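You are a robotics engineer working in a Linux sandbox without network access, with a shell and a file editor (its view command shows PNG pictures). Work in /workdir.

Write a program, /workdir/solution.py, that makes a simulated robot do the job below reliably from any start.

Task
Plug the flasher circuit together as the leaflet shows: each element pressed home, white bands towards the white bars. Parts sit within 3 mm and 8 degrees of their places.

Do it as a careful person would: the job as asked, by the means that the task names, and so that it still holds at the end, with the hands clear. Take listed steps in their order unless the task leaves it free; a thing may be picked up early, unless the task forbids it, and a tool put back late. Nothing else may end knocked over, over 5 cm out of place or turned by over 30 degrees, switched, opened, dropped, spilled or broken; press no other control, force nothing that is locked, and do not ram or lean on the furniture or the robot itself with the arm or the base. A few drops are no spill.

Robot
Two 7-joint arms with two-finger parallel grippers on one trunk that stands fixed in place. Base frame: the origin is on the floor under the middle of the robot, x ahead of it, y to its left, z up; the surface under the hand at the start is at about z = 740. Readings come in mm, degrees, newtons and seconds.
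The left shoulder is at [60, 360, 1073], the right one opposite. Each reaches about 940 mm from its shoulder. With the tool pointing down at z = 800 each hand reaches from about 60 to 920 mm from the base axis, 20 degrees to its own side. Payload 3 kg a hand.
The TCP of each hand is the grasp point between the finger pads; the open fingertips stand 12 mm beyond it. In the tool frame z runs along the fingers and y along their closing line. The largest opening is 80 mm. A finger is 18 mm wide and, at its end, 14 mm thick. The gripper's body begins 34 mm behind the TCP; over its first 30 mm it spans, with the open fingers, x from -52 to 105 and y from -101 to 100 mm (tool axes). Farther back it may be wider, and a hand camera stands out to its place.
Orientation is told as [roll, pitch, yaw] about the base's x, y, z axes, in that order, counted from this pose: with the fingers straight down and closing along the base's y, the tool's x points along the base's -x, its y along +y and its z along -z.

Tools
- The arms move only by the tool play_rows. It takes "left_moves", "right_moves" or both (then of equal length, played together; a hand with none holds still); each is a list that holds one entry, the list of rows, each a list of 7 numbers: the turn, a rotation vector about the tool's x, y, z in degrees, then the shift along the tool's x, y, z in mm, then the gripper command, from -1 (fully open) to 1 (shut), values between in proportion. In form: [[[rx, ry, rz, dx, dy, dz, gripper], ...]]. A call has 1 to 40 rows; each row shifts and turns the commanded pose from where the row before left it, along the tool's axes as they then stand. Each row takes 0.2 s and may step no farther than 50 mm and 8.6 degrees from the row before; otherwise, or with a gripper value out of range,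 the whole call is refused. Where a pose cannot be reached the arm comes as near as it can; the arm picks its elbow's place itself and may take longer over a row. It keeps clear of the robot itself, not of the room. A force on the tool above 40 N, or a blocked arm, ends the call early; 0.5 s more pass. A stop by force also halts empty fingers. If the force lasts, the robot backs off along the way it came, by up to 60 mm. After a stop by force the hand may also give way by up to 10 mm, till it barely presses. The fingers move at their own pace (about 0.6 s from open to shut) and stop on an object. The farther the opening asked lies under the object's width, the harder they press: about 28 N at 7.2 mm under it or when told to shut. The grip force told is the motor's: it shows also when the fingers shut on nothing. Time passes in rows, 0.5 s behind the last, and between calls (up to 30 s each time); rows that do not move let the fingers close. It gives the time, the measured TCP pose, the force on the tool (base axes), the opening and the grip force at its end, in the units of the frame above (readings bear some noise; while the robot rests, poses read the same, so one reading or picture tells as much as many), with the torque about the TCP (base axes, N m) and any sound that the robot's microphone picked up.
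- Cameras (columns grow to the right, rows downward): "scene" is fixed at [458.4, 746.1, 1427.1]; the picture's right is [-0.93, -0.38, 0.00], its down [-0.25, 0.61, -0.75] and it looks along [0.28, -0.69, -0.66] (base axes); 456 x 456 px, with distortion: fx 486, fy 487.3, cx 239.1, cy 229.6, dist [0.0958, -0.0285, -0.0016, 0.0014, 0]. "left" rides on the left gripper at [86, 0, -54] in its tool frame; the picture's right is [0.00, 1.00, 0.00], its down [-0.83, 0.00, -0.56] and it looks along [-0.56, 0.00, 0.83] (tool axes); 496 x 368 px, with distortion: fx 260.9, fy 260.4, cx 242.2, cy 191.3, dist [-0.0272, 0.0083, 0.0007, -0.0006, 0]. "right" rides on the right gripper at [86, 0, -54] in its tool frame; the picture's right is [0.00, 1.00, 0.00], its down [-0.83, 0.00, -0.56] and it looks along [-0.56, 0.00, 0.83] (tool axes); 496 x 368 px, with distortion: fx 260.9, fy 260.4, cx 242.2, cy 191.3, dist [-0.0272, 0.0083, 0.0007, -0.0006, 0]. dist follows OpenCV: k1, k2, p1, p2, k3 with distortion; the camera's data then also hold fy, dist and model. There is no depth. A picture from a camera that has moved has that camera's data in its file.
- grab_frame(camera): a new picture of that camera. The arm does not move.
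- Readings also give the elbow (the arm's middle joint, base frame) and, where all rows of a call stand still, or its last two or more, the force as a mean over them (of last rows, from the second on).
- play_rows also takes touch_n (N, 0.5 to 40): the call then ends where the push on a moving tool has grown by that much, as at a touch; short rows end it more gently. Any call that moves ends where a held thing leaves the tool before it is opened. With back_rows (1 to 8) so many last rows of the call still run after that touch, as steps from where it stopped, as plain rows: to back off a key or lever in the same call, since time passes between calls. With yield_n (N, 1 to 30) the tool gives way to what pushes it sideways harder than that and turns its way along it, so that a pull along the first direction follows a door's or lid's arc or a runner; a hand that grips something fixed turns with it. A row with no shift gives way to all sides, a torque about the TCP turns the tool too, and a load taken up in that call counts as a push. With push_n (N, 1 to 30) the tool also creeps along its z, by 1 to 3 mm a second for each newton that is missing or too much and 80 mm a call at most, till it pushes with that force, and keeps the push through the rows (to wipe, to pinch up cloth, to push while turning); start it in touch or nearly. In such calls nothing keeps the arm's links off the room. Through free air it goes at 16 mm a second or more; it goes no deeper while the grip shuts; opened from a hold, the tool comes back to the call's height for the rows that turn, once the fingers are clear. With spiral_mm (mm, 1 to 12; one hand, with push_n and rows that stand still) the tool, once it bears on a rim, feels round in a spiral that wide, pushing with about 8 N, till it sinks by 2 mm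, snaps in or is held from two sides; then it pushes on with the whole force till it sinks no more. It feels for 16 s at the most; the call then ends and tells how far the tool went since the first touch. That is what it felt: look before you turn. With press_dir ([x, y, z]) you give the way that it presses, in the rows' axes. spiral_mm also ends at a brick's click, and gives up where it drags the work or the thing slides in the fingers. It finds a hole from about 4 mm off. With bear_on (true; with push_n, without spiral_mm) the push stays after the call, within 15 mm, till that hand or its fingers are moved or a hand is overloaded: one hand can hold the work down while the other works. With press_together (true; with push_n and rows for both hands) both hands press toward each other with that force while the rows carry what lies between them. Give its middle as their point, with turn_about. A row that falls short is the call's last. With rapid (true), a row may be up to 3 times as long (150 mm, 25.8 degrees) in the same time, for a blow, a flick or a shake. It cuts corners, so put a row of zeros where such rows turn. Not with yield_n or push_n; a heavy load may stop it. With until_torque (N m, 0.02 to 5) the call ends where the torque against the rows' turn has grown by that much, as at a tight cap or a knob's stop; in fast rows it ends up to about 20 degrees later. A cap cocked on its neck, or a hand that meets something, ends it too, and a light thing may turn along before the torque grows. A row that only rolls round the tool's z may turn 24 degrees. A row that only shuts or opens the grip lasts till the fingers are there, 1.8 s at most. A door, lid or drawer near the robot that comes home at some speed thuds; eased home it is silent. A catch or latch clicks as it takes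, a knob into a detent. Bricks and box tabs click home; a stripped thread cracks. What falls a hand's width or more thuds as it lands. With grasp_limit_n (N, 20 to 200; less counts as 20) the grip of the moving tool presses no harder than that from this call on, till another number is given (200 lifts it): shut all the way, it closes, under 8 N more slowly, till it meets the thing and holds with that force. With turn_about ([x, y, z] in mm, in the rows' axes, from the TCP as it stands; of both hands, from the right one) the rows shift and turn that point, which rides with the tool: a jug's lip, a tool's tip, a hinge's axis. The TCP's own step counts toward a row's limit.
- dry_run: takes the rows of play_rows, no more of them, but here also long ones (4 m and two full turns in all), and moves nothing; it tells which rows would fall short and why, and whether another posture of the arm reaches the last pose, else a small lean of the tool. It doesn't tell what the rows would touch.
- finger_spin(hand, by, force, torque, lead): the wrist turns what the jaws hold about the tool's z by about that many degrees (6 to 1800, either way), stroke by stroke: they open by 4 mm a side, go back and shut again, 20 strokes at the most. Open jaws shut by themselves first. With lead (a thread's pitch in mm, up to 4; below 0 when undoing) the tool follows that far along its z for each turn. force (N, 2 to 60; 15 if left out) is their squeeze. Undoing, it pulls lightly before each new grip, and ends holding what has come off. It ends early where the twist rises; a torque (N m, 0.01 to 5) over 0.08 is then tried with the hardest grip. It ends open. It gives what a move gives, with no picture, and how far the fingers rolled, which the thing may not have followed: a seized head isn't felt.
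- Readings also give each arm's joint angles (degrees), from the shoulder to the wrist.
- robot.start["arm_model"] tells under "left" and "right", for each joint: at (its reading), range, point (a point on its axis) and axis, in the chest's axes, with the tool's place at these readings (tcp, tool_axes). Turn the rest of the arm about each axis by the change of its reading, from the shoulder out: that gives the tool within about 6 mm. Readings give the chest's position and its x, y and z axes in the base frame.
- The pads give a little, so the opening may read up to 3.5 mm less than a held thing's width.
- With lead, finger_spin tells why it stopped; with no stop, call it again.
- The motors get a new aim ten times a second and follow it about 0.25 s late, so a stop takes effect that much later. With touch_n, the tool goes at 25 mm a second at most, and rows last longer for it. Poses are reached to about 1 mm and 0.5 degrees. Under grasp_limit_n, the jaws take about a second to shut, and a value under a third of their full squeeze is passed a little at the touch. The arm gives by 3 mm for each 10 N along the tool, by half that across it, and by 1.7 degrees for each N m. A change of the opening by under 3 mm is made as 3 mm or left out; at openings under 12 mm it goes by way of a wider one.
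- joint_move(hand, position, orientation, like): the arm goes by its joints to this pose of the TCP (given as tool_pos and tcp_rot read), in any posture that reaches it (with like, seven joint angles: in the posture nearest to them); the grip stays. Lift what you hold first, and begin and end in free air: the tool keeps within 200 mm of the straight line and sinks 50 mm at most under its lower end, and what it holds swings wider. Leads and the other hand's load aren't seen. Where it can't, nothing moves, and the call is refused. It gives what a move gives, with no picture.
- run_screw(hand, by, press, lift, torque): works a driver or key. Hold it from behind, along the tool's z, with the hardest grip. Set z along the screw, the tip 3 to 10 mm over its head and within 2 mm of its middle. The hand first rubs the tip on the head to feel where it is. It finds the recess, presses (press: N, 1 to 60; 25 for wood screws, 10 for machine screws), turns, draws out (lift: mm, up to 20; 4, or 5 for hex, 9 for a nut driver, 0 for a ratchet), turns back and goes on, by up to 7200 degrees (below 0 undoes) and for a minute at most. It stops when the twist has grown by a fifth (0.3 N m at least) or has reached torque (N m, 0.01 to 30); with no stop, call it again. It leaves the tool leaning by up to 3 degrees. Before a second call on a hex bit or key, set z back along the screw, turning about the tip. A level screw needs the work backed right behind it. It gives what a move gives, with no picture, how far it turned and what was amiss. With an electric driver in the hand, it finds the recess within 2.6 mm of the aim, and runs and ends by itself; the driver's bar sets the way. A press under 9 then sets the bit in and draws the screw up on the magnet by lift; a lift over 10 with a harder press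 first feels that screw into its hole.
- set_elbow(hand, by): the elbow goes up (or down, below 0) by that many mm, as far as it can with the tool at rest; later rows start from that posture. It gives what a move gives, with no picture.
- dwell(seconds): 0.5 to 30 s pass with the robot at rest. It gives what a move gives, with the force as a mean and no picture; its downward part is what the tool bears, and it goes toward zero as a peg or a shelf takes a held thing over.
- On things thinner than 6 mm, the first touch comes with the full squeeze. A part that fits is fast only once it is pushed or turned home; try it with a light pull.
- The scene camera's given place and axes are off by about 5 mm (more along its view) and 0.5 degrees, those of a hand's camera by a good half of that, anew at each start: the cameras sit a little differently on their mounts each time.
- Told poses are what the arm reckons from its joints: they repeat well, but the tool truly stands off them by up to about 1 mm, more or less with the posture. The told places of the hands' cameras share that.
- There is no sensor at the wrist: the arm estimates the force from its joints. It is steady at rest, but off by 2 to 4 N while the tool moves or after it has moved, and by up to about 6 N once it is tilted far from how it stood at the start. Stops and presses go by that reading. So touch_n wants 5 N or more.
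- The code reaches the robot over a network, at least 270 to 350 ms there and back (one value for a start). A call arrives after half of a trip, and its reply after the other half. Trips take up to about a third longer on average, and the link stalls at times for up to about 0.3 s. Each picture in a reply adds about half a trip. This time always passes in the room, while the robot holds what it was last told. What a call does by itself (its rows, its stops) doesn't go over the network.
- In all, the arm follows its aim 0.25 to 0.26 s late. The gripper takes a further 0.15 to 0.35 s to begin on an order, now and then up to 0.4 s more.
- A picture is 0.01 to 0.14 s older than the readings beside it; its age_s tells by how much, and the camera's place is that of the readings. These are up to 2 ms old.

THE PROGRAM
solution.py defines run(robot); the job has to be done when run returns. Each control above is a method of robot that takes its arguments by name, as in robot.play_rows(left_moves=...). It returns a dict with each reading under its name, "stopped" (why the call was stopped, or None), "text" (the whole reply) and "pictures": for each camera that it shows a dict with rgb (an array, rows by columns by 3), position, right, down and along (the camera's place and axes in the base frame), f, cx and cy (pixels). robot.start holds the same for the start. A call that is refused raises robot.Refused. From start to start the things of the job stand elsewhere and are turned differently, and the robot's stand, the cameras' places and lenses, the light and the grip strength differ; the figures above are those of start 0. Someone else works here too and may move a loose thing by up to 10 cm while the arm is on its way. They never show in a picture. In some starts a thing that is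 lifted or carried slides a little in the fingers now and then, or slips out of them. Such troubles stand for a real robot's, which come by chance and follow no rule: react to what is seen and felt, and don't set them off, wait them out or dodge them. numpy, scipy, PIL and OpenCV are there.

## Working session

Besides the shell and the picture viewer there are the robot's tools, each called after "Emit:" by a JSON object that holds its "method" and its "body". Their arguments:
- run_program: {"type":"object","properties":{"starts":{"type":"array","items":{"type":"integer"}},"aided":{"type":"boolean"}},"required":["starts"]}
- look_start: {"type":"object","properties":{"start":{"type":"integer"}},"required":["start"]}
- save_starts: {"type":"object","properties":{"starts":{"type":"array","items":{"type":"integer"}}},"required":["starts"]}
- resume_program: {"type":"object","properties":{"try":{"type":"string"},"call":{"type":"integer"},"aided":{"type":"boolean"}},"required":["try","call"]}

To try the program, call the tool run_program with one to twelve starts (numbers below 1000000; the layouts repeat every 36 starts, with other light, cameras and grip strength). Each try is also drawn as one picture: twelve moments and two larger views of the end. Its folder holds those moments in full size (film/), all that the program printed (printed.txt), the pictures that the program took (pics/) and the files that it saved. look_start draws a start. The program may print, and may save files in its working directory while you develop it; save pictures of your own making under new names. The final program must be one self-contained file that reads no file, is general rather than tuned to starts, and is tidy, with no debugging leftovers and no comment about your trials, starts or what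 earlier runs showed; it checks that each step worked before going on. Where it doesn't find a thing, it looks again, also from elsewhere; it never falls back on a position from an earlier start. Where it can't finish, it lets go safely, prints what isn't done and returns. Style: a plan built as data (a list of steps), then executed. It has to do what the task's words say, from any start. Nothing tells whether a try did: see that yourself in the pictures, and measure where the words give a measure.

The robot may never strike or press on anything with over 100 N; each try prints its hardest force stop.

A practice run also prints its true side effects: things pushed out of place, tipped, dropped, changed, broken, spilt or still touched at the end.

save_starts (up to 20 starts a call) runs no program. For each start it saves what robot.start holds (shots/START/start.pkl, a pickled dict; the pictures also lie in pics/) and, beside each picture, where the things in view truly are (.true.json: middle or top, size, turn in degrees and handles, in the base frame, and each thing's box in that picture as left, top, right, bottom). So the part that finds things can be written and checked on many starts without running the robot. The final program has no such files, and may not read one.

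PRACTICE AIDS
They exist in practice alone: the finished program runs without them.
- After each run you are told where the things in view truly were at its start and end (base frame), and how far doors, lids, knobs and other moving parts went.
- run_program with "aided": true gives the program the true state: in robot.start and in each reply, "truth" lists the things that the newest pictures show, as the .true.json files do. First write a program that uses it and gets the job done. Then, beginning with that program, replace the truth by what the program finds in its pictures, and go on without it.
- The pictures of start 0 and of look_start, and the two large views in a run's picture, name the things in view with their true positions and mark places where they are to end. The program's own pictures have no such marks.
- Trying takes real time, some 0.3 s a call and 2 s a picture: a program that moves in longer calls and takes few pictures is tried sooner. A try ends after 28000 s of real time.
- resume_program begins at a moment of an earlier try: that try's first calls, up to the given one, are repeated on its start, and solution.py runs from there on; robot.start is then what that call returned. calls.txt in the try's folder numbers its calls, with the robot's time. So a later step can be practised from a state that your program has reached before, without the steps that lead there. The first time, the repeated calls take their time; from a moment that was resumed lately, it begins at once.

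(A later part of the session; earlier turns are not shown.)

```bash
cd /workdir && cat devhook.py && cat tr.sh && ls runs | tail -20 && grep -n "play_rows" runs/033_start137/log.txt | sed -n 1,400p | cut -c1-260 | awk 'NR>=20' | head -150
```

```text
# ---- dev hook
import pickle as _pk, time as _tm, traceback as _tb
_log = open("log.txt", "w"); _rec = open("log.pkl", "wb"); _J = {}; _t0 = _tm.time()
np.set_printoptions(precision=1, suppress=True, linewidth=200)
def _now():
    return _J["job"].arms.state.get("time_s", 0) if "job" in _J else 0
def print(*a):
    _log.write(f"{_now():7.1f} " + " ".join(map(str, a)) + "\n"); _log.flush()
def _dump(*a):
    _pk.dump((_now(),) + a, _rec); _rec.flush()
def _rel(p):
    return apply(inv(_J["job"].board), p)
def _wrap(owner, name, after=None, before=None):
    f = getattr(owner, name) if owner is not None else globals()[name]
    def g(*a, **k):
        if before: before(*a, **k)
        r = f(*a, **k)
        if after: after(r, *a, **k)
        return r
    g.__name__ = name
    if owner is None: globals()[name] = g
    else: setattr(owner, name, g)
class _Cap(BaseException): pass
_n = [0]
def _look(v, arms, side):
    _n[0] += 1; v.id = _n[0]; v.side = side
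    _dump("view", v.id, {k: x for k, x in vars(v).items() if k != "rgb"}, cv2.imencode(".png", v.rgb)[1].tobytes())
    if _now() > 3600: raise _Cap()
_wrap(Arms, "look", _look)
_wrap(Job, "__init__", lambda r, job, robot: _J.update(job=job))
_wrap(Job, "take_stock", None, lambda job, views: job.views and (_dump("cal", job.board, job.arms.mounts, job.arms.offsets, [(v.id, v.tool, v.camera) for v in job.views]), print("board", job.board[:3, 3], round(np.degrees(job.board[1, 0]), 2), job.arms.offsets)))
_S = [0]
def _fit(r, views, kind, centre, board, others, known=None):
    _dump("fit", [v.id for v in views], kind.name, centre, others, known, r.pose, r.score, r.margin)
    if not _S[0]: print(f"      fit {kind.name} v{[v.id for v in views]} {_rel(r.at)} s{r.score:.2f} m{r.margin:.2f}")
_wrap(None, "fit", _fit)
def _search(r, views, board, wanted, known):
    _S[0] = 0
    print("    search", len(wanted), "->", [(p.kind.name[:5], _rel(p.at).round().tolist(), round(float(p.score), 2), round(float(p.margin), 2)) for p in r])
_wrap(None, "search", _search, lambda *a: _S.__setitem__(0, 1))
def _refit(r, views, part, axes, slack, board, others):
    _dump("refit", [v.id for v in views], part.kind.name, part.pose, axes, slack, others, r.pose, r.score, r.margin)
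    who = _tb.extract_stack()[-3].name
    print(f"      refit/{who} {part.kind.name} v{[v.id for v in views]} d{difference(part.pose, r.pose)} s{r.score:.2f} m{r.margin:.2f}")
_wrap(None, "refit", _refit)
def _play(r, arms, side, steps, **o):
    st = arms.state
    if "push_n" in o: print("      press", o["push_n"], o.get("spiral_mm"), "heard", st.get("heard"), "|", r, "| z", round(arms.tool(side)[2, 3], 1), np.array(st[side + "_wrist_force"]))
    elif r or st.get("heard"): print("      play", side, "stopped:", r, "heard", st.get("heard"), np.array(st[side + "_wrist_force"]), _rel(arms.tool(side)[:3, 3]) if _J["job"].board is not None else "")
_wrap(Arms, "play", _play)
_wrap(Arms, "swing", lambda r, arms, *a: (print("      swing", r, arms.state.get("heard")) if not r or arms.state.get("heard") else None))
_wrap(Arms, "grip", lambda r, arms, side, opening: print(f"      shut {side} {r}") if not opening else None)
_wrap(Job, "pick", None, lambda job, part, o: print(f"    pick {_rel(part.at)} up{part.pose[2, :3].round(1)} {o.grasp.family} w{o.grasp.width:.1f} open{o.opening:.0f} rough={o.grasp.rough} cost{o.cost:.1f} tilt{tilt(part.pose @ o.grasp.pose):.0f}"))
_wrap(Job, "hand_over", None, lambda job, g: print(f"    pass {g.family}"))
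_wrap(Job, "lay", None, lambda job, o: print(f"    lay {_rel(o.pose[:3, 3])} up{o.pose[2, :3].round(1)}"))
_wrap(Job, "plug", None, lambda job, o, step: print(f"    plug step {step} tilt{tilt(o.pose @ job.grasp.pose):.0f} cost{o.cost:.1f}"))
_wrap(Job, "find_seat", lambda r, job, view, step, seat: print("      seat off", difference(seat, r)))
_wrap(Job, "press", lambda r, job, tool, op, sp: print("      ->", r, "off", (job.arms.tool(job.holder) - tool)[:3, 3]))
_wrap(Arms, "creep", lambda r, arms, side, *g, **k: not k and print("      shove at", _rel(arms.tool(side)[:3, 3]), np.array(arms.state[side + "_wrist_force"]), np.array(arms.state[OTHER[side] + "_wrist_force"])))
_wrap(Job, "lift_off", lambda r, job, side, part, tool: print("      lifted", round((job.arms.tool(side) - tool)[2, 3], 1), round(_J["w"] - job.arms.force(side)[2], 1)), lambda job, side, part, tool: _J.update(w=job.arms.force(side)[2]))
for _name in ("survey", "comb", "recover", "put_down", "examine"):
    _wrap(Job, _name, None, lambda *a, _name=_name: print("    " + _name))
_run = run
def run(robot):
    import builtins
    try:
        _run(robot)
    except _Cap:
        print("CAP")
    except Exception:
        print(_tb.format_exc())
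    print("END wall", round(_tm.time() - _t0), "cpu", round(_tm.process_time()))
    builtins.print("=")
#!/bin/bash
# top-level lines of a log
grep -E "^ *[0-9.]+ ( {0,2}[A-Za-z])" runs/$1/log.txt | cut -c1-${2:-110}
030_start90
030_start94
031_start1
031_start11
031_start31
031_start34
032_start109
032_start117
032_start118
032_start120
032_start137
032_start142
033_start117
033_start118
033_start137
033_start29
033_start9
034_start10
034_start29
034_start9
```

```bash
cd /workdir && cut -c1-150 runs/033_start137/log.txt | sed -n 1,175p; echo ------; grep -c . runs/033_start117/log.txt; grep -E "shove at|play|press" runs/033_start117/log.txt | cut -c1-130
```

```text
   87.3 board [699.5  25.6 769.7] 0.06 {'left': array([-0.2,  0.3, -0. ]), 'right': array([ 0.2, -0.3,  0.1])}
   87.3     search 16 -> [('red l', [-211.0, -257.0, -20.0], 1.06, 0.42), ('green', [-25.0, 200.0, 0.0], 1.5, 0.63), ('diode', [126.0, -320.0, -15.0],
   87.3     examine
  115.3       fit supply v[29, 30, 31] [190.  256.2  -5.3] s0.85 m0.20
  115.3     comb
  115.3   yellow resistor: slide it off its rail
  115.3   fuse, right hand: pick, pass, lay
  115.3     pick [ -23.7 -200.3   -0.9] up[ 0. -0.  1.] (1, 0, -1, 0) w18.0 open28 rough=False cost0.1 tilt1
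  127.7       refit/pick fuse v[32] d[ 0.3  0.1 -0.  -0.2  0.2  0.2] s0.97 m0.04
  133.4       shut right 17.4
  134.6       lifted 4.8 2.0
  136.3     pass (0, 240, 1, 0)
  152.6       refit/check_hold fuse v[33, 34] d[-0.7  0.1  0.6 -0.5 -1.4  0.3] s0.12 m0.33
  159.4       shut left 35.4
  165.9     lay [-259.7 -145.3  -20.2] up[0. 1. 0.]
  174.8       refit/lay fuse v[35] d[ 0.2 -0.7  0.1 -0.1  1.8 -0.4] s0.70 m0.84
  192.1       shut left 0.0
  199.9       press 25 None heard None | None | z 759.1 [-20.    8.1  25.6]
  209.5       shove at [ 101.4 -199.6   -8.6] [-0.2  0.1  0.3] [-19.7   7.8  25.9]
  218.4       shove at [  99.3 -200.6   -8.2] [ 4.7 -1.9  2. ] [-18.2   6.9  24.4]
  227.2       shove at [  97.7 -201.1   -5.8] [21.6 -5.9 -3.7] [-19.3   7.8  26.3]
  236.1       shove at [  95.1 -201.5   -4.2] [24.3  6.2 -6.8] [-20.2   7.8  27.4]
  244.9       shove at [  92.1 -201.6   -3.8] [19.5 -0.4  1.8] [-19.    7.6  26.1]
  253.8       shove at [  88.7 -201.9   -3.2] [13.   0.5  6.3] [-18.7   7.   25.5]
  262.6       shove at [  85.3 -202.2   -3. ] [23.2 -1.1  2.8] [-17.8   5.6  23.7]
  271.5       shove at [  81.4 -202.1   -2.8] [20.8 -1.3  4.8] [-18.1   5.2  24.5]
  280.4       shove at [  77.9 -202.1   -4. ] [18.9 -0.9 11.2] [-19.    6.4  26. ]
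  289.2       shove at [  74.3 -202.3   -4.8] [27.8  5.7 -3.4] [-18.8   5.7  25.5]
  298.1       shove at [  71.7 -201.9   -5.6] [15.4 -2.   6.9] [-18.2   5.8  24.9]
  306.9       shove at [  69.2 -201.8   -5.7] [19.7 -0.7  3.4] [-18.9   5.4  25.6]
  315.9       shove at [  66.1 -201.9   -5.2] [21.3 -2.1  8. ] [-18.3   5.4  25. ]
  324.7       shove at [  62.6 -202.2   -5.3] [23.7 -4.9  6.8] [-20.3   6.7  27.3]
  333.6       shove at [  58.7 -202.2   -4.7] [21.6  0.2  7.9] [-19.7   5.6  26.4]
  342.4       shove at [  54.8 -202.4   -4.6] [24.  -4.9  4.5] [-19.4   5.8  26.1]
  351.3       shove at [  51.1 -202.2   -4.6] [34.9 -9.5 -2.8] [-20.5   6.2  27. ]
  360.1       shove at [  48.2 -201.1   -5.8] [15.6 -0.8  6.9] [-18.9   5.2  25.4]
  369.0       shove at [  45.5 -201.2   -5.6] [16.8 -1.6  9. ] [-19.5   5.6  25.8]
  377.9       shove at [  42.2 -201.5   -5.5] [19.7 -1.4  8.4] [-18.    4.8  24.4]
  386.7       shove at [  38.4 -201.7   -5. ] [21.7 -2.7  8.7] [-19.6   5.1  25.7]
  395.5       shove at [  34.9 -202.    -5. ] [23.4 -1.2  5.2] [-19.9   5.4  26.3]
  404.4       shove at [  31.2 -202.2   -5.1] [26.3 -0.9  5.5] [-21.4   4.5  26.6]
  413.2       shove at [  28.3 -201.7   -6.2] [12.8 -2.9 10.3] [-19.1   3.8  24.1]
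  422.1       shove at [  25.7 -201.8   -6.3] [18.6 -1.1  6.8] [-20.3   4.5  25.7]
  431.0       shove at [  22.3 -201.7   -5.1] [23.9 -0.5  3. ] [-21.5   5.1  27.3]
  439.8       shove at [  18.8 -202.3   -5.4] [20.3 -2.7  8.2] [-18.6   3.   23.4]
  448.7       shove at [  15.4 -202.6   -5.2] [22.3 -1.5  9.3] [-19.8   4.7  25.2]
  457.6       shove at [  11.4 -202.3   -5.3] [22.8 -1.3  5.9] [-20.4   4.3  25.7]
  466.4       shove at [   7.6 -202.2   -5.1] [22.9 -0.3  9.3] [-19.3   3.8  24.3]
  475.2       shove at [   3.7 -202.7   -5.1] [23.5 -4.2  7.7] [-21.7   5.7  26.9]
  484.1       shove at [  -0.4 -202.4   -4.9] [23.5 -3.2  8.6] [-20.3   4.5  25.6]
  492.9       shove at [  -4.3 -202.3   -5.2] [22.1 -2.3  7.7] [-20.1   4.3  25.1]
  501.8       shove at [  -8.1 -202.3   -5.2] [21.5 -4.4  8.7] [-19.2   3.6  23.9]
  510.6       shove at [ -11.9 -202.6   -4.7] [21.5 -3.   9.8] [-19.2   3.7  23.9]
  519.5       shove at [ -15.9 -202.9   -4.7] [19.6 -2.1 12. ] [-19.1   3.7  23.3]
  528.3       shove at [ -19.9 -202.7   -4.5] [24.8 -7.1 10.5] [-19.8   4.3  24.2]
  537.2       shove at [ -23.8 -202.5   -5.2] [20.2 -1.3 11.9] [-20.5   4.5  25.2]
  546.0       shove at [ -27.9 -202.5   -5.1] [26.9 -1.9  6.5] [-21.4   5.4  26.2]
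  554.9       shove at [ -30.9 -201.    -6.1] [16.8 -2.   6.6] [-20.6   4.9  25.6]
  563.8       shove at [ -33.8 -201.4   -5.9] [23.2  0.2  4.8] [-20.6   4.7  26.3]
  572.6       shove at [ -37.  -201.6   -5.9] [22.2 -1.8  6.9] [-20.    4.3  25.6]
  581.4       shove at [ -40.5 -201.7   -5.4] [30.4  8.1 -5.1] [-21.8   4.9  28. ]
  590.3       shove at [ -43.3 -201.6   -6.1] [15.8 -2.1  6.6] [-20.    4.4  25.7]
  599.1       shove at [ -46.1 -201.2   -6.3] [19.7 -3.2  6.5] [-20.1   4.3  26.1]
  608.0       shove at [ -49.1 -201.6   -6. ] [21.  -1.2  5.6] [-20.4   4.4  26.1]
  616.8       shove at [ -52.7 -201.7   -5.2] [21.  -3.3  8.6] [-19.1   3.6  24.7]
  625.7       shove at [ -56.2 -202.2   -5.1] [22.6 -2.5  9.5] [-19.9   4.4  24.3]
  634.5       shove at [ -59.9 -201.9   -5.3] [ 34.5 -10.4  -0.6] [-20.5   5.1  25. ]
  643.4       shove at [ -62.9 -201.3   -6.1] [16.8 -1.6  7.2] [-19.4   4.1  23.7]
  652.3       shove at [ -66.  -201.5   -6.2] [19.7 -1.   7.5] [-19.    4.1  23. ]
  661.1       shove at [ -68.8 -201.4   -6.1] [20.5 -2.2  6.9] [-20.2   4.9  24.9]
  670.0       shove at [ -72.4 -201.6   -5.6] [23.3 -1.9  6.3] [-20.2   5.   24.5]
  678.8       shove at [ -75.9 -201.7   -5.3] [22.2 -3.  10.4] [-19.4   4.1  23.9]
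  687.6       shove at [ -79.7 -201.2   -5.5] [24.4 -3.2  6.9] [-21.1   6.2  26. ]
  696.5       shove at [ -83.6 -202.2   -5.2] [22.7 -1.6 10.6] [-20.6   5.5  25.1]
  705.4       shove at [ -87.8 -202.5   -5.2] [24.7 -2.1  7. ] [-21.    4.8  25.7]
  714.2       shove at [ -91.4 -202.2   -5.2] [21.4 -3.1 13.3] [-19.3   3.8  22.7]
  723.1       shove at [ -95.5 -201.8   -5.1] [23.9 -2.4  7.7] [-21.5   5.1  25.4]
  731.9       shove at [ -99.3 -201.6   -4.8] [23.8 -1.6  9.1] [-21.5   5.6  24.7]
  740.8       shove at [-103.5 -201.7   -5.3] [23.5  3.5  9. ] [-22.5   5.8  26.2]
  749.7       shove at [-107.4 -201.4   -5.2] [21.2 -3.6 11.9] [-19.8   4.   22.5]
  758.7       shove at [-111.5 -201.4   -5.3] [32.2  8.1 -4.8] [-22.2   5.6  25.8]
  767.5       shove at [-114.6 -201.    -6.2] [17.4 -1.6  6.2] [-22.2   5.9  25.7]
  776.4       shove at [-117.8 -200.4   -6.4] [18.6 -2.9  9.2] [-20.5   4.5  23.1]
  785.2       shove at [-121.  -200.7   -5.7] [21.4  0.1  7.8] [-21.7   5.7  25.7]
  794.1       shove at [-128.9 -200.7  -10.3] [16.9 -7.7 -0.8] [-20.1   5.4  24.4]
  803.0       shove at [-131.1 -200.8   -9.8] [26.6 -6.6 -4.2] [-22.    6.2  26.7]
  811.8       shove at [-131.2 -200.8   -9.8] [16.2  8.6  0.8] [-20.6   5.2  24.8]
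  820.7       shove at [-131.6 -200.9   -9.3] [31.  -4.7 -4.8] [-20.8   5.6  25. ]
  829.5       shove at [-131.9 -200.7   -8.9] [25.8  0.7  0.4] [-21.    5.4  24.9]
  838.2       play right stopped: stopped in row 39 (right hand): the force on the tool passed its limit at 40 N (the readings are from after the stop
  838.2       shove at [-132.1 -200.6   -7.9] [ 1.9  0.4 -0.8] [-2.9  2.1  1.4]
  840.0       press 25 None heard None | None | z 759.2 [-25.   10.7  27.1]
  848.9       shove at [-132.3 -200.9   -7.2] [11.3  3.  -1.2] [-23.6   9.9  26.2]
  858.2       play right stopped: stopped in row 40 (right hand): the force on the tool passed its limit at 40 N (the readings are from after the stop
  858.2       shove at [-132.4 -201.    -5.7] [ 4.2  2.5 -2.8] [-1.6 -0.4  0.5]
  860.1       press 25 None heard None | None | z 759.2 [-24.6   9.5  27. ]
  869.0       shove at [-132.1 -201.6   -4.5] [12.9  5.3 -1.9] [-23.2   7.8  25.2]
  877.8       shove at [-132.6 -202.2   -3.4] [19.5 13.3 -3. ] [-23.7   5.7  22.6]
  886.0       play right stopped: stopped in row 37 (right hand): the force on the tool passed its limit at 40 N (the readings are from after the stop
  886.0       shove at [-133.4 -201.5   -2.8] [ 5.   2.3 -1. ] [-2.3  2.1 -0.3]
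  887.8       press 25 None heard None | None | z 759.2 [-25.4  11.2  27. ]
  896.7       shove at [-133.3 -202.3   -1.7] [13.1  3.5 -2.3] [-24.   10.1  25.5]
  905.5       shove at [-133.2 -202.2   -2.7] [19.4  0.5  7.5] [-25.5   9.9  27.5]
  913.5       play right stopped: stopped in row 36 (right hand): the force on the tool passed its limit at 40 N (the readings are from after the stop
  913.5       shove at [-134.1 -202.6   -3.5] [4.1 2.  1.2] [-2.   2.2  0.8]
  915.4       press 25 None heard None | None | z 759.2 [-24.6  10.8  27.1]
  924.2       shove at [-134.2 -203.1   -1.6] [7.9 9.8 2.4] [-23.6   9.7  25.1]
  933.1       shove at [-133.9 -202.8   -3.9] [18.  -1.7  6.3] [-25.6  10.7  27.7]
  941.4       play right stopped: stopped in row 38 (right hand): the force on the tool passed its limit at 40 N (the readings are from after the stop
  941.4       shove at [-134.7 -203.6   -4.7] [11.8 -7.3 -4.6] [-5.3  3.7  5.1]
  943.3       press 25 None heard None | None | z 759.0 [-24.3   9.6  27. ]
  952.1       shove at [-134.8 -203.6   -2.1] [10.7  0.8  4.2] [-23.5   8.8  25.9]
  961.0       shove at [-135.1 -203.5    0. ] [21.5  8.3 -2.9] [-21.3   7.4  23.1]
  969.8       shove at [-135.  -203.3   -2.1] [22.  -5.1 18.3] [-22.6   7.9  24.4]
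  975.5       play right stopped: stopped in row 25 (right hand): the force on the tool passed its limit at 40 N (the readings are from after the stop
  975.5       shove at [-135.2 -203.7   -3.9] [ 3.4  0.6 -1.6] [-2.6  1.8  1.3]
  977.4       press 25 None heard None | None | z 759.1 [-24.2  10.7  26.8]
  986.2       shove at [-135.1 -203.5   -1.4] [11.   0.6  3.6] [-23.    9.6  24.8]
  995.1       shove at [-134.9 -202.6   -3.7] [23.7  4.8  1.2] [-21.5   8.7  23.7]
 1004.4       play right stopped: stopped in row 40 (right hand): the force on the tool passed its limit at 40 N (the readings are from after the stop
 1004.4       shove at [-135.3 -202.7   -2.8] [ 3.3  1.8 -0.2] [-8.3  5.1  7. ]
 1006.3       press 25 None heard None | None | z 759.2 [-26.1  10.   27.2]
 1015.2       shove at [-135.6 -202.8    0.1] [14.5  5.8 -1.1] [-25.3   9.8  26.4]
 1024.0       shove at [-135.1 -202.    -1.9] [13.4  1.6 10.3] [-24.1   9.1  25.5]
 1032.8       shove at [-135.4 -202.4   -1.4] [32.9 11.8 -5.1] [-25.5   9.1  28.2]
 1040.3       play right stopped: stopped in row 34 (right hand): the force on the tool passed its limit at 40 N (the readings are from after the stop
 1040.3       shove at [-135.4 -204.1   -3.7] [ 3.1 -0.3 -0.1] [-1.8  2.8 -0.5]
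 1042.2       press 25 None heard None | None | z 759.3 [-24.2   9.8  26.6]
 1051.0       shove at [-135.3 -202.6   -1.4] [11.1  1.3  3. ] [-23.8   9.1  25.9]
 1059.9       shove at [-135.8 -202.9    0.1] [17.9  2.8  4.5] [-23.6   9.2  26.5]
 1068.8       shove at [-135.6 -202.6   -2.8] [22.3 -0.2 11.7] [-21.6   7.5  23.9]
 1071.2       play right stopped: stopped in row 8 (right hand): the force on the tool passed its limit at 40 N (the readings are from after the stop)
 1071.2       shove at [-135.5 -202.2   -3. ] [2.3 0.1 1.1] [-2.4  2.3  0.8]
 1073.0       press 25 None heard None | None | z 759.3 [-22.7   8.4  25.8]
 1081.9       shove at [-135.3 -201.9   -1.1] [19.2  9.7 -3.8] [-24.    8.8  26.1]
 1090.7       shove at [-135.1 -201.5   -3. ] [23.2  6.1  1.4] [-23.9   9.4  27. ]
 1094.8       play right stopped: stopped in row 16 (right hand): the force on the tool passed its limit at 40 N (the readings are from after the stop
 1094.8       shove at [-135.  -201.7   -3.4] [ 0.6 -0.2  0.1] [-3.5  3.6  2. ]
 1096.6       press 25 None heard None | None | z 759.0 [-24.4   8.4  24.8]
 1105.5       shove at [-135.3 -201.6   -1.7] [ 6.8 -1.6  6.3] [-23.7   7.9  24.8]
 1114.8       play right stopped: stopped in row 40 (left hand): the force on the tool passed its limit at 40 N (the readings are from after the stop)
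 1114.8       shove at [-135.5 -201.6    0.8] [ 3.6 -2.5 -0.3] [-8.5  4.3 -0.4]
 1116.7       press 25 None heard None | None | z 759.0 [-25.3   7.1  25.6]
 1125.5       shove at [-134.7 -202.    -1.5] [ 4.6 -6.9 12.7] [-24.3   7.2  25.5]
 1134.4       shove at [-134.9 -201.9   -0.3] [29.5  8.4 -9.3] [-27.6   8.4  28.1]
 1138.7       play right stopped: stopped in row 18 (right hand): the force on the tool passed its limit at 40 N (the readings are from after the stop
 1138.7       shove at [-135.  -201.9   -1.3] [ 1.9 -1.4  1.1] [-3.7  1.   1.6]
 1140.6       press 25 None heard None | None | z 758.8 [-26.    9.   26.6]
 1149.5       shove at [-135.2 -202.     0.7] [17.1  3.3 -3.4] [-24.    7.6  24.9]
 1158.4       shove at [-134.5 -202.1   -1.8] [30.8  8.8 -9.6] [-25.5   8.1  27.1]
 1167.2       shove at [-133.9 -201.6   -4.3] [13.1 -4.5 17.4] [-24.1   8.2  25.5]
 1172.2       play right stopped: stopped in row 21 (right hand): the force on the tool passed its limit at 40 N (the readings are from after the stop
 1172.2       shove at [-133.9 -202.1   -4.1] [-2.9 -7.   9.4] [-5.4  1.8  2.9]
 1174.0       press 25 None heard None | None | z 759.0 [-26.    8.8  25.6]
 1182.9       shove at [-134.  -202.3   -1.9] [11.5 -5.1  8.2] [-27.7   8.   27.5]
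 1191.8       shove at [-134.4 -202.5   -1.2] [26.2  6.3 -7. ] [-23.8   4.7  24.4]
 1196.4       play right stopped: stopped in row 19 (right hand): the force on the tool passed its limit at 40 N (the readings are from after the stop
 1196.4       shove at [-134.  -202.2   -2. ] [ 3.3 -1.4  0.6] [-6.   2.2  3.3]
 1198.5       press 25 None heard None | stopped in row 5 (left hand): the force on the tool passed its limit at 41 N (the readings are from after the
 1207.3       shove at [-134.4 -202.3   -0.6] [ 18.5 -10.3   3.9] [-9.1  2.   5.8]
 1209.2       press 25 None heard None | None | z 759.2 [-24.5   5.5  23. ]
 1218.3       play right stopped: stopped in row 40 (left hand): the force on the tool passed its limit at 41 N (the readings are from after the stop)
 1218.3       shove at [-133.9 -202.4   -2. ] [0.9 0.  1.4] [-7.8  2.   3.3]
 1220.2       press 25 None heard None | None | z 759.2 [-27.4   8.1  26.1]
 1229.0       shove at [-133.9 -202.6   -0.6] [ 9.3 -0.7  4.8] [-26.2   7.5  25.7]
 1236.2       play right stopped: stopped in row 32 (left hand): the force on the tool passed its limit at 41 N (the readings are from after the stop)
 1236.2       shove at [-133.6 -202.8   -0.7] [1.3 0.3 0.4] [-10.8   3.3   7. ]
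 1238.1       press 25 None heard None | None | z 759.2 [-28.4   8.5  26.2]
 1246.9       shove at [-134.2 -202.1    2.2] [9.9 3.7 2.4] [-25.1   6.8  23.8]
 1255.8       shove at [-133.2 -202.5   -0.8] [ 10.5 -10.9  19.3] [-25.3   6.7  23.8]
 1260.3       play right stopped: stopped in row 19 (left hand): the force on the tool passed its limit at 41 N (the readings are from after the stop)
 1260.3       shove at [-133.2 -202.9   -0.5] [2.1 0.3 0.5] [-10.7   2.4   6.6]
 1262.2       press 25 None heard None | None | z 759.4 [-27.6   9.6  25.2]
 1271.0       shove at [-133.6 -202.6    1.6] [16.2  4.  -3.2] [-28.4   9.9  26. ]
 1280.4       play right stopped: stopped in row 40 (left hand): the force on the tool passed its limit at 40 N (the readings are from after the stop)
------
103
  274.5       press 25 None heard None | None | z 759.4 [-16.4  -6.1  26.3]
  284.2       shove at [ 85.5 275.3  -8.2] [-2.3 -0.1 -1. ] [-16.4  -6.4  27.1]
  293.0       shove at [ 82.5 275.3  -7.9] [ 1.9  0.4 -0.4] [-15.2  -5.5  23.5]
  301.9       shove at [ 81.2 275.9  -5.7] [10.8  0.7 -1.6] [-15.7  -5.4  24.4]
  310.8       shove at [ 79.4 276.7  -4.6] [11.7  3.5  7. ] [-14.8  -4.6  22.8]
  319.6       shove at [ 76.  276.8  -3.7] [9.3 1.  6.9] [-16.2  -5.7  25.2]
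  328.5       shove at [ 72.5 275.9  -3.1] [19.   0.4  7.2] [-15.9  -5.6  24.4]
  337.4       shove at [ 69.2 276.4  -2.8] [12.8 -0.4  7.8] [-16.8  -6.6  26. ]
  346.2       shove at [ 65.7 276.3  -3.8] [19.6  2.6  8.5] [-15.4  -4.8  23.8]
  355.1       shove at [ 62.5 276.6  -4.5] [21.8  0.7  7.7] [-15.7  -4.9  23.7]
  364.0       shove at [ 58.9 276.6  -4.6] [21.6  3.2  5.9] [-16.6  -5.3  24.9]
  372.8       shove at [ 54.8 277.3  -4.3] [22.3  7.1  8.9] [-17.4  -6.   25.3]
  381.7       shove at [ 50.9 276.6  -4.7] [19.8  1.5  7.5] [-18.   -5.9  25.9]
  390.6       shove at [ 46.9 276.8  -4.6] [30.  10.5 -2.7] [-17.4  -5.8  25.1]
  399.5       shove at [ 44.1 276.3  -5.6] [11.4  3.4  8.8] [-16.   -4.2  23.3]
  408.3       shove at [ 41.4 276.4  -5.6] [15.7  1.5  9.5] [-16.4  -4.8  24. ]
  417.2       shove at [ 38.1 276.6  -5.1] [21.8  1.3  7.1] [-17.9  -5.5  25.6]
  426.1       shove at [ 34.6 276.7  -5.1] [22.8  3.3  6. ] [-17.7  -5.   25.8]
  435.1       shove at [ 31.  276.8  -5.3] [18.8  5.1 10.1] [-17.1  -4.6  24.6]
  443.9       shove at [ 26.9 276.4  -4.6] [20.4  0.8 12.2] [-18.   -4.6  25. ]
  452.8       shove at [ 23.3 277.2  -4.8] [20.5  3.3 10.4] [-17.6  -4.6  24.8]
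  461.7       shove at [ 19.4 277.1  -4.8] [18.9  3.5 11.9] [-18.6  -5.1  25.5]
  470.5       shove at [ 15.5 277.4  -4.7] [24.8  3.3  5.6] [-18.7  -4.7  25.6]
  479.4       shove at [ 11.3 277.   -4.5] [22.9 -0.6  8.9] [-19.2  -4.9  25.9]
  488.2       shove at [  7.5 277.4  -4.8] [24.2  3.5  7.7] [-19.7  -6.3  27.2]
  497.6       play left stopped: stopped in row 40 (left hand): the force on the tool passed its limit at 40 N (the readings are f
  497.6       shove at [  3.6 277.   -5.1] [1.8 1.3 1. ] [ 1.5 -0.7 -0.2]
  499.5       press 25 None heard None | None | z 759.5 [-17.8  -8.4  26.5]
  508.4       shove at [  2.8 277.5  -2. ] [6.8 4.7 5.1] [-16.5  -7.1  25.1]
  517.3       shove at [  1.5 277.3  -3. ] [11.4  1.9  6.5] [-16.3  -7.2  25.7]
  526.1       shove at [ -1.1 278.5  -3.5] [22.  -5.1 -2.4] [-16.4  -7.   26.2]
  535.0       shove at [ -4.4 279.1  -3.1] [19.4  3.   6.1] [-16.5  -7.3  26.4]
  543.9       shove at [ -7.6 279.   -3.5] [30.1 12.2 -4.5] [-17.5  -7.5  27.6]
  552.9       shove at [-10.6 278.   -4.5] [15.3  2.6  3.3] [-16.5  -6.3  26.4]
  561.8       shove at [-13.2 278.7  -3.5] [15.9  3.8  6.9] [-17.2  -5.9  26.9]
  570.7       shove at [-16.2 278.5  -3.6] [24.4 -4.4 -4.1] [-17.3  -4.6  27. ]
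  579.6       shove at [-19.6 279.1  -3.2] [27.4 -7.4 -9.6] [-18.8  -6.   29.4]
  588.4       shove at [-22.3 278.3  -4.3] [12.8  1.4  7.1] [-17.   -4.6  26.6]
  597.3       shove at [-25.1 278.6  -3.6] [17.3  4.   6.4] [-16.   -4.2  25.3]
  606.2       shove at [-28.2 278.6  -3.7] [14.8  3.3 10.7] [-14.8  -3.7  24.1]
  615.0       shove at [-31.6 278.5  -2.8] [16.9  5.9  7.2] [-16.3  -3.8  25.8]
  623.9       shove at [-34.7 278.5  -5.4] [19.9  3.3 11. ] [-16.6  -3.9  26.1]
  632.8       shove at [-38.5 278.7  -6.2] [19.2  3.9  8.1] [-15.1  -3.6  24. ]
  641.6       shove at [-42.5 279.1  -6.3] [20.7  3.9 10.3] [-15.8  -3.8  24.7]
  650.5       shove at [-46.3 278.8  -6.5] [20.1  8.1  8.6] [-18.1  -5.4  27.8]
  659.4       shove at [-50.2 277.7  -6.6] [18.1  5.6 10.9] [-17.   -4.6  25.2]
  668.3       shove at [-54.1 278.   -6.4] [16.   2.6 11.8] [-15.7  -3.9  24.1]
  677.1       shove at [-58.  278.2  -6. ] [19.2  4.1 11.6] [-15.9  -3.5  24.1]
  686.0       shove at [-62.1 278.2  -6. ] [21.9  2.3  8.1] [-18.6  -5.3  27.7]
  694.9       shove at [-66.  277.8  -6.8] [ 30.4 -11.3  -4.7] [-21.3  -8.3  28.3]
  703.7       shove at [-68.8 277.3  -7.9] [11.5  2.1  9.3] [-17.9  -5.6  23.4]
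  712.6       shove at [-71.8 277.4  -7.6] [19.3  2.8  7. ] [-18.6  -5.8  24.7]
  721.4       shove at [-75.1 277.2  -7.2] [17.7  2.7  7.6] [-18.1  -5.6  23.9]
  730.3       shove at [-78.6 277.6  -6.9] [20.6  3.2  7.7] [-18.6  -5.6  24.6]
  739.2       shove at [-82.2 277.9  -7.2] [22.7  6.8  7.4] [-19.2  -6.5  25.2]
  748.0       shove at [-85.8 277.8  -7.2] [21.1  2.2  8.4] [-19.1  -5.8  24.9]
  756.9       shove at [-90.2 278.   -7.2] [23.2  2.7  6.7] [-19.1  -6.4  25.2]
  765.8       shove at [-93.7 278.2  -7.2] [ 29.5 -11.9  -4.8] [-20.4  -6.   26.2]
  774.6       shove at [-96.8 277.2  -7.8] [14.9  2.3  7. ] [-18.8  -5.6  24.6]
  783.5       shove at [-99.7 277.7  -8.4] [16.4  1.2  6.3] [-19.1  -5.9  24.7]
  792.4       shove at [-103.5  277.8   -8.6] [18.9  2.9  5.4] [-18.9  -5.4  24.7]
  801.3       shove at [-106.9  277.5   -8.7] [25.8 -8.9 -3.3] [-20.   -5.5  26. ]
  810.1       shove at [-110.9  277.5   -8.6] [20.1  2.3  6. ] [-19.3  -5.2  24.8]
  819.0       shove at [-114.5  277.3   -8.4] [21.2  1.8  3.3] [-21.   -6.6  26.7]
  827.8       shove at [-118.4  277.1   -8.5] [20.2 -0.2  7.7] [-18.8  -4.7  22.8]
  836.7       shove at [-122.5  276.7   -8.4] [24.9 -8.1 -0.7] [-21.   -5.8  25.8]
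  845.6       shove at [-127.2  276.7   -8.4] [19.3  3.4  6.8] [-20.   -5.6  25.1]
  854.4       shove at [-139.   276.3  -11.1] [1.3 2.1 5.7] [-18.   -4.8  23.5]
```

```bash
cd /workdir && ls -lt *.py | head -40; ls runs | awk -F_ '{print $1}' | uniq | tr '\n' ' '; grep -l "push_n" exp*.py; for r in runs/02[0-9]_*; do echo $r $(wc -l < $r/calls.txt); done
```

```text
-rw-r--r-- 1 agent agent 107000 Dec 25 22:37 solution.py
-rw-r--r-- 1 agent agent    585 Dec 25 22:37 exp_tip.py
-rw-r--r-- 1 agent agent   1399 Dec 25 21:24 t_shove.py
-rw-r--r-- 1 agent agent   1413 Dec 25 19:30 t_link2.py
-rw-r--r-- 1 agent agent    620 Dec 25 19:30 mockv.py
-rw-r--r-- 1 agent agent    707 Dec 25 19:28 t_link.py
-rw-r--r-- 1 agent agent   8830 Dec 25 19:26 mock.py
-rw-r--r-- 1 agent agent   4837 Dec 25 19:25 devhook.py
-rw-r--r-- 1 agent agent   1948 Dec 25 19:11 exp_pull.py
-rw-r--r-- 1 agent agent    441 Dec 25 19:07 t.py
-rw-r--r-- 1 agent agent   1326 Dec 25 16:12 exp6.py
-rw-r--r-- 1 agent agent   1469 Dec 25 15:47 wx.py
-rw-r--r-- 1 agent agent   1169 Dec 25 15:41 t_hold.py
-rw-r--r-- 1 agent agent   1996 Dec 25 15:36 exp5.py
-rw-r--r-- 1 agent agent   2022 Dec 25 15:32 lg.py
-rw-r--r-- 1 agent agent    204 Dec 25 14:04 build.py
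-rw-r--r-- 1 agent agent    439 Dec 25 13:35 exp4.py
-rw-r--r-- 1 agent agent    944 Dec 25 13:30 t_stat.py
-rw-r--r-- 1 agent agent    884 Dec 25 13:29 rec.py
-rw-r--r-- 1 agent agent   1974 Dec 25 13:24 exp3.py
-rw-r--r-- 1 agent agent   3421 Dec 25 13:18 exp2.py
-rw-r--r-- 1 agent agent   1066 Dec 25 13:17 t_ref.py
-rw-r--r-- 1 agent agent   3004 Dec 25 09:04 exp1.py
-rw-r--r-- 1 agent agent   1437 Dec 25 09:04 t_plan.py
-rw-r--r-- 1 agent agent   1085 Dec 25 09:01 t_fit.py
-rw-r--r-- 1 agent agent    757 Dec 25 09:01 t_see.py
-rw-r--r-- 1 agent agent   1087 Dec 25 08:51 t_why.py
-rw-r--r-- 1 agent agent    594 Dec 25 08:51 t_hard.py
-rw-r--r-- 1 agent agent   4450 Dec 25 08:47 dev.py
-rw-r--r-- 1 agent agent    604 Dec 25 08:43 t_search.py
-rw-r--r-- 1 agent agent    716 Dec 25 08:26 t_rows.py
-rw-r--r-- 1 agent agent    957 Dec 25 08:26 t_pro.py
-rw-r--r-- 1 agent agent   1777 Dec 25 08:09 t_ba.py
-rw-r--r-- 1 agent agent    433 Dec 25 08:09 t_off.py
-rw-r--r-- 1 agent agent   2957 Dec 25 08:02 collect.py
-rw-r--r-- 1 agent agent    905 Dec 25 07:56 kin0.py
-rw-r--r-- 1 agent agent   3153 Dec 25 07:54 lib0.py
-rw-r--r-- 1 agent agent   1267 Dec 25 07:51 bd0.py
-rw-r--r-- 1 agent agent   2811 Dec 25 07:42 ba0.py
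-rw-r--r-- 1 agent agent   1829 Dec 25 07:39 geo.py
002 004 005 006 007 008 009 010 011 012 013 014 015 016 017 018 019 020 021 022 023 024 025 026 027 028 029 030 031 032 033 034 runs/020_start9 63
runs/021_start9 65
runs/022_start9 68
runs/023_start9 61
runs/024_start9 47
runs/025_start10 58
runs/025_start29 66
runs/025_start9 70
runs/026_start10 96
runs/026_start29 81
runs/026_start9 85
runs/027_start9 81
runs/028_start10 376
runs/028_start29 158
runs/028_start9 364
runs/029_start10 229
runs/029_start29 165
runs/029_start9 195
```

```bash
cd /workdir && cat exp5.py exp6.py exp_pull.py; for r in runs/02[0-7]_start9; do echo == $r; tail -8 $r/log.txt | cut -c1-200; done
```

```text
import os,re,json,pickle
from dev import *
T={9:(CAPACITOR,65,275,89),10:(FUSE,58,-200,91),29:(YELLOW,81,-200,89),1:(TRANSISTOR,76,-285,87),11:(TRANSISTOR,119,190,87),34:(TRANSISTOR,19,211,87)}
def F(arms,side): return np.array(arms.state[side+'_wrist_force']),np.array(arms.state[side+'_ft_torque'])
def run(robot):
    s=int(re.search(r'start(\d+)',os.getcwd())[1])%36;kind,x,y,yaw=T[s]
    job=Job(robot);arms=job.arms;job.find_the_board();shots=job.views
    for side in SIDES: shots+=[(side,v) for v in job.tour(side,BOARD_LOOKS)]
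    job.board,arms.mounts,arms.offsets=calibrate(shots,job.board);job.planner=Planner(arms.chains,job.board)
    part=Part(kind,job.board@shift(x,y,0)@turn(Z,yaw))
    views=job.close_ups(part.at,165)
    free=fit(views,kind,part.at,job.board,boxes_of([]));print('free fit up',free.pose[2,:3],free.score,free.margin)
    part=refit(views,part,np.eye(3),np.array([3,3,2,2,2,6.]),job.board,boxes_of([]));print('at',apply(inv(job.board),part.at),part.pose[:3,0],part.score,part.margin)
    o=[o for o in job.planner.picks(part,boxes_of([])) if o.grasp.family[0]==0];o=min(o,key=lambda o:o.cost+tilt(o.pose@o.grasp.pose)/10);side=o.side
    tool=part.pose@o.grasp.pose;print(side,o.grasp.family)
    arms.grip(side,o.opening);job.hover(side,tool@shift(0,0,-STROKE),o.q)
    arms.glide(side,tool@shift(0,0,-STROKE),tool,touch_n=8);print('round',*F(arms,side))
    print('gap',arms.grip(side,0),*F(arms,side));V=[job.look(side)]
    pickle.dump(dict(board=job.board,mounts=arms.mounts,offsets=arms.offsets,lens=arms.lens_shifts,side=side,tool=tool,part=part.pose,o=o.opening),open(f'/workdir/wedge{s}.pkl','wb'))
    for k in (2,4,6,9,14,20):
        arms.glide(side,shift(0,0,k)@tool);arms.play(side,np.zeros((3,6)));print(k,round(arms.tool(side)[2,3]-tool[2,3],1),*F(arms,side),arms.gap(side))
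        if k in(9,20): V.append(job.look(side))
    cv2.imwrite(f'/workdir/v/w{s}.png',np.hstack([v.rgb[::-1,::-1,::-1] for v in V]))
    arms.glide(side,tool,touch_n=8)
from wx import *
def run(robot):
    s,job,arms,part,W=setup(robot);V=[]
    side=W['side'];other=OTHER[side];ch=arms.chains[other];home=arms.tool(other),arms.joints(other)
    print(arms.tool(side)[:3,3],np.degrees(arms.joints(side)),robot.start[side+'_elbow']);one,radii=arms.chains[side].balls(arms.joints(side)[None]);print(one[0].round())
    def jm(goal,q):
        rpy=Rotation.from_matrix(goal[:3,:3]@DOWN).as_euler('xyz',degrees=True)
        try:
            arms.state=robot.joint_move(hand=other,position=goal[:3,3].tolist(),orientation=rpy.tolist(),like=np.degrees(q).tolist());return 'ok '+str(np.degrees(arms.joints(other)-q).round())
        except robot.Refused as e: return str(e)[:330]
    for y,yaw,lean in ((60,90,25),(110,90,25),(160,90,25),(160,90,0),(160,270,35),(205,90,25),(205,90,35),(251,45,25),(251,90,35)):
        T=job.board@shift(-138,y,MAT+17+45)@turn(X,OUTWARD[side]*lean)@turn(Z,yaw)@pose(DOWN)
        q,st=ch.solve(T);two,_=ch.balls(q);ap=(norm(one[:,:,None]-two[:,None])-radii[:,None]-radii).min()
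        hh=clearance(T[None],gripper(0.),arms.hand(side),200.)[0]
        print(y,yaw,lean,st,'apart',ap.round(),'hands',hh.round(),'armhand',arms.chains[side].room(arms.joints(side)[None],T@gripper(0.)).round(),ch.room(q,arms.hand(side)).round(),jm(T,q[0]) if np.isfinite(st[0]) else '')

def _pull(job):
    arms = job.arms
    stuck = [p for p in job.loose if job.planner.straddle(p) < 14]
    others = [p for p in job.loose if p not in stuck][:2]
    for part in stuck + others:
        option = min(job.planner.picks(part, boxes_of(job.parts(part))), key=lambda o: o.cost, default=None)
        if option is None: continue
        side, grasp = option.side, option.grasp
        print("EXP", part.kind.name, _rel(part.at), job.planner.straddle(part), side, grasp.family)
        arms.grip(side, option.opening)
        job.hover(side, part.pose @ grasp.pose @ shift(0, 0, -STROKE), option.q)
        part.pose = refit([job.look(side)], part, np.eye(3), LYING, job.board, job.nearby(part)).pose
        tool = part.pose @ grasp.pose
        print("  hover", arms.force(side))
        arms.glide(side, tool @ shift(0, 0, -STROKE), tool, touch_n=8)
        print("  down", arms.force(side))
        arms.grip(side, 0)
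        print("  shut", arms.force(side), (arms.tool(side) - tool)[:3, 3])
        for up in ((3, 6, 9, 12, 15, 18, 21) if part in stuck else (3, 20)):
            arms.glide(side, shift(0, 0, up) @ tool, pace=0.5 if part in stuck else 7)
            print("  up", up, arms.force(side), (arms.tool(side) - tool)[:3, 3], arms.gap(side))
            if part in stuck:
                for k in range(3):
                    arms.play(side, np.zeros((15, 6)))
                    print("     wait", arms.force(side), (arms.tool(side) - tool)[:3, 3], arms.state.get("heard"))
                job.look(side)
        if part in stuck:
            arms.glide(side, shift(0, 0, 60) @ tool, pace=5)
            print("  top", arms.force(side), arms.gap(side))
            job.loose.remove(part); job.holder, job.held, job.grasp = side, part, grasp
            job.put_down()
        else:
            arms.glide(side, shift(0, 0, 1) @ tool, pace=5)
            job.release(side, option.opening)
PLAN[:] = PLAN[:3] + [(_pull,)]
== runs/020_start9
== runs/021_start9
== runs/022_start9
== runs/023_start9
== runs/024_start9
== runs/025_start9
  File "solution.py", line 1678, in shove
    sweep = np.r_[(tools[:, None] @ gripper(0.0)).reshape(-1, 4, 4), (tools @ inv(tools[0]))[:, None] @ part.boxes[0]]
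            ~~~~~^^^^^^^^^^^^^^^^^^^^^^^^^^^^^^^^^^^^^^^^^^^^^^^^^^^^^^^^^^^^^^^^^^^^^^^^^^^^^^^^^^^^^^^^^^^^^^^^^^^^^
    res = self.concatenate(tuple(objs), axis=axis)
ValueError: all the input arrays must have same number of dimensions, but the array at index 0 has 3 dimension(s) and the array at index 1 has 4 dimension(s)

  130.8 END wall 159 cpu 21
== runs/026_start9
  160.9       swing False None
  163.2       swing False None
  163.2       swing False None
  163.2       swing False None
  163.2       swing False None
  163.2 Step free_the_rails failed: no clear way for the right arm
  173.8 Not done: link at (80, -45), link at (-78, -45), yellow resistor at (48, 25), yellow resistor at (48, -115), orange resistor at (48, -22), orange resistor at (48, -68), capacitor at (-22, -10)
  173.8 END wall 200 cpu 25
== runs/027_start9tail: cannot open 'runs/020_start9/log.txt' for reading: No such file or directory
tail: cannot open 'runs/021_start9/log.txt' for reading: No such file or directory
tail: cannot open 'runs/022_start9/log.txt' for reading: No such file or directory
tail: cannot open 'runs/023_start9/log.txt' for reading: No such file or directory
tail: cannot open 'runs/024_start9/log.txt' for reading: No such file or directory
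tail: cannot open 'runs/027_start9/log.txt' for reading: No such file or directory
```

```bash
cd /workdir && for r in runs/02[0-9]_start9; do echo == $r; grep -n "push_n" $r/calls.txt | cut -c1-230 | head -4; done; head -5 runs/033_start137/calls.txt | cut -c1-300; for r in 022 023 024 027; do echo == $r; tail -25 runs/${r}_start9/printed.txt | cut -c1-170; done
```

```text
== runs/020_start9
== runs/021_start9
== runs/022_start9
== runs/023_start9
== runs/024_start9
== runs/025_start9
== runs/026_start9
== runs/027_start9
== runs/028_start9
== runs/029_start9
1 1.4 s joint_move
2 1.7 s grab_frame
3 3.3 s joint_move
4 3.6 s grab_frame
5 5.7 s joint_move
== 022
[('capac', [715.0, 200.0, 768.0], 89.0, 0), ('link ', [682.0, 236.0, 752.0], -81.0, 90)]
3 [-0.41 -0.24 -0.39] [-7.7  6.4  5.9] [0.52 0.37 0.29] None [('capac', [715.0, 200.0, 767.0], 90.0, 0), ('link ', [682.0, 236.0, 752.0], -81.0, 90)]
4 [-0.91  0.66 -0.59] [-4.8  0.8  0. ] [-0.05 -0.12  0.02] None [('capac', [716.0, 200.0, 767.0], 90.0, 0), ('link ', [683.0, 236.0, 752.0], -81.0, 90)]
5 [-1.01  0.16 -0.69] [-4.9  1.7 -2.9] [-0.19  0.01  0.04] None [('capac', [717.0, 200.0, 767.0], 90.0, 1), ('link ', [683.0, 236.0, 752.0], -81.0, 90)]
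6 [-1.41 -0.24 -0.29] [-4.   1.8 -1.6] [-0.3  -0.27  0.07] None [('capac', [718.0, 200.0, 767.0], 90.0, 1), ('link ', [683.0, 236.0, 752.0], -81.0, 90)]
7 [-1.31 -0.24 -0.29] [-8.1 -2.7  0. ] [-0.53  0.37 -0.01] None [('capac', [718.0, 200.0, 767.0], 90.0, 1), ('link ', [683.0, 236.0, 752.0], -81.0, 90)]
8 [-1.41 -0.04 -0.39] [-6.5  0.1 -1.6] [-0.52 -0.09  0.16] None [('capac', [719.0, 200.0, 767.0], 90.0, 1), ('link ', [683.0, 236.0, 752.0], -81.0, 90)]
9 [-1.51 -0.24 -0.79] [-5.3 -0.1 -0.4] [-0.07 -0.08  0.03] None [('capac', [720.0, 200.0, 767.0], 90.0, 1), ('link ', [683.0, 236.0, 752.0], -81.0, 90)]
10 [-1.81 -0.14 -0.39] [-8.7  3.3  0.1] [-0.01  0.08  0.13] None [('capac', [721.0, 200.0, 767.0], 90.0, 1), ('link ', [684.0, 236.0, 752.0], -81.0, 90)]
12 [-2.61 -0.54 -1.19] [-6.6  0.9 -2.8] [-0.26 -0.24  0.07] None [('capac', [722.0, 200.0, 767.0], 90.0, 1), ('link ', [684.0, 236.0, 752.0], -81.0, 90)]
[('capac', [722.0, 200.0, 768.0], 90.0, 0), ('link ', [684.0, 236.0, 752.0], -81.0, 90)]
== 023
[[  33.56   46.3   -15.77  120.2    13.66  -22.58 -168.09]] [0.43] [0.77 0.   0.64]
[('capac', [715.0, 200.0, 768.0], 89.0, 0), ('link ', [682.0, 236.0, 752.0], -81.0, 90)]
[-0.36  0.54 -0.3   0.13 -0.   -0.15] [ 0.5  1.  -2. ] [-0.22 -0.14  0.15]
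10 3.8 [ 0.63  0.66 -0.1 ] [-1.3  1.7 -1.4] [-0.29 -0.19 -0.03] stopped in row 15 (left hand): the force on the tool passed its limit at 40 N (the reading [('capac', [716
15 2.5 [ 1.93 -1.34  0.1 ] [ 0.   1.8 -0.1] [-0.33 -0.04  0.21] stopped in row 6 (left hand): the force on the tool passed its limit at 40 N (the readings [('capac', [718
15 2.3 [ 2.23 -1.64 -0.3 ] [-1.7  1.7  0.6] [-0.28 -0.12  0.  ] stopped in row 5 (left hand): the force on the tool passed its limit at 40 N (the readings [('capac', [718
20 2.3 [ 4.43 -1.94 -0.1 ] [-4.2 -0.3  0.5] [0.   0.01 0.15] stopped in row 5 (left hand): the force on the tool passed its limit at 40 N (the readings [('capac', [720.0,
20 2.2 [ 4.93 -1.54 -0.1 ] [-1.6  1.5 -2.1] [-0.18 -0.34  0.21] stopped in row 4 (left hand): the force on the tool passed its limit at 40 N (the readings [('capac', [721
20 2.0 [ 5.63 -3.54 -0.2 ] [-2.9  1.3  0.3] [-0.34 -0.18  0.06] stopped in row 3 (left hand): the force on the tool passed its limit at 40 N (the readings [('capac', [721
22 1.9 [ 5.93 -3.14 -0.1 ] [-3.1  3.2  0.7] [-0.41 -0.15 -0.05] stopped in row 3 (left hand): the force on the tool passed its limit at 40 N (the readings [('capac', [722
22 2.1 [ 6.23 -3.54  0.4 ] [-0.7  1.  -0.4] [-0.32 -0.28  0.28] stopped in row 4 (left hand): the force on the tool passed its limit at 40 N (the readings [('capac', [722
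[('capac', [722.0, 200.0, 767.0], 90.0, 0), ('link ', [687.0, 236.0, 752.0], -81.0, 90)]
== 024
[[ 42.75  46.61  -0.    98.     0.    35.39 -47.25]] [0.] [-0. -1.  0.]
Traceback (most recent call last):
  File "/workdir/exp6.py", line 9, in run
    arms.grip(other,0);job.go(other,shift(0,0,50)@hold,q[0],alone=False)
                       ~~~~~~^^^^^^^^^^^^^^^^^^^^^^^^^^^^^^^^^^^^^^^^^^^
  File "/workdir/src/60_job.py", line 61, in go
    self.arms.travel(side, tool, q, self.solids(side), self.load(side))
    ~~~~~~~~~~~~~~~~^^^^^^^^^^^^^^^^^^^^^^^^^^^^^^^^^^^^^^^^^^^^^^^^^^^
  File "/workdir/src/50_arms.py", line 126, in travel
    raise Trouble(f"no clear way for the {side} arm")
dev.Trouble: no clear way for the right arm
== 027
[692.57 200.17 776.77] [ 14.2  42.7   0.  102.   -0.3  35.2  14.5] [327.1, 292.9, 1249.0]
[[ 326.  293. 1249.]
 [ 397.  275. 1183.]
 [ 467.  257. 1116.]
 [ 537.  239. 1050.]
 [ 607.  222.  984.]
 [ 692.  200.  992.]
 [ 692.  200.  947.]
 [ 692.  200.  902.]]
60 90 25 [0.] apart 191.0 hands 106.0 armhand [171.] [171.] ok [-1.  0.  1.  0. -1. -0.  1.]
110 90 25 [0.] apart 145.0 hands 56.0 armhand [125.] [137.] ok [ 1. -0. -1. -0.  1.  1. -0.]
160 90 25 [0.] apart 101.0 hands 44.0 armhand [82.] [112.] ok [ 1. -0. -1. -0.  1.  1. -0.]
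160 90 0 [0.] apart 26.0 hands 44.0 armhand [58.] [91.] it found no way there; nothing moved
160 270 35 [0.] apart 120.0 hands 44.0 armhand [64.] [118.] ok [ 0.  0. -0. -0.  0.  0. -0.]
205 90 25 [0.] apart 64.0 hands 44.0 armhand [49.] [91.] ok [-1.  0.  1.  0. -0. -0.  0.]
205 90 35 [0.01] apart 82.0 hands 44.0 armhand [57.] [101.] ok [ 1. -0. -1. -0.  1.  1. -1.]
251 45 25 [0.] apart 29.0 hands 16.0 armhand [44.] [61.] it found no way there; nothing moved
251 90 35 [0.01] apart 48.0 hands 12.0 armhand [31.] [67.] it found no way there; nothing moved
```

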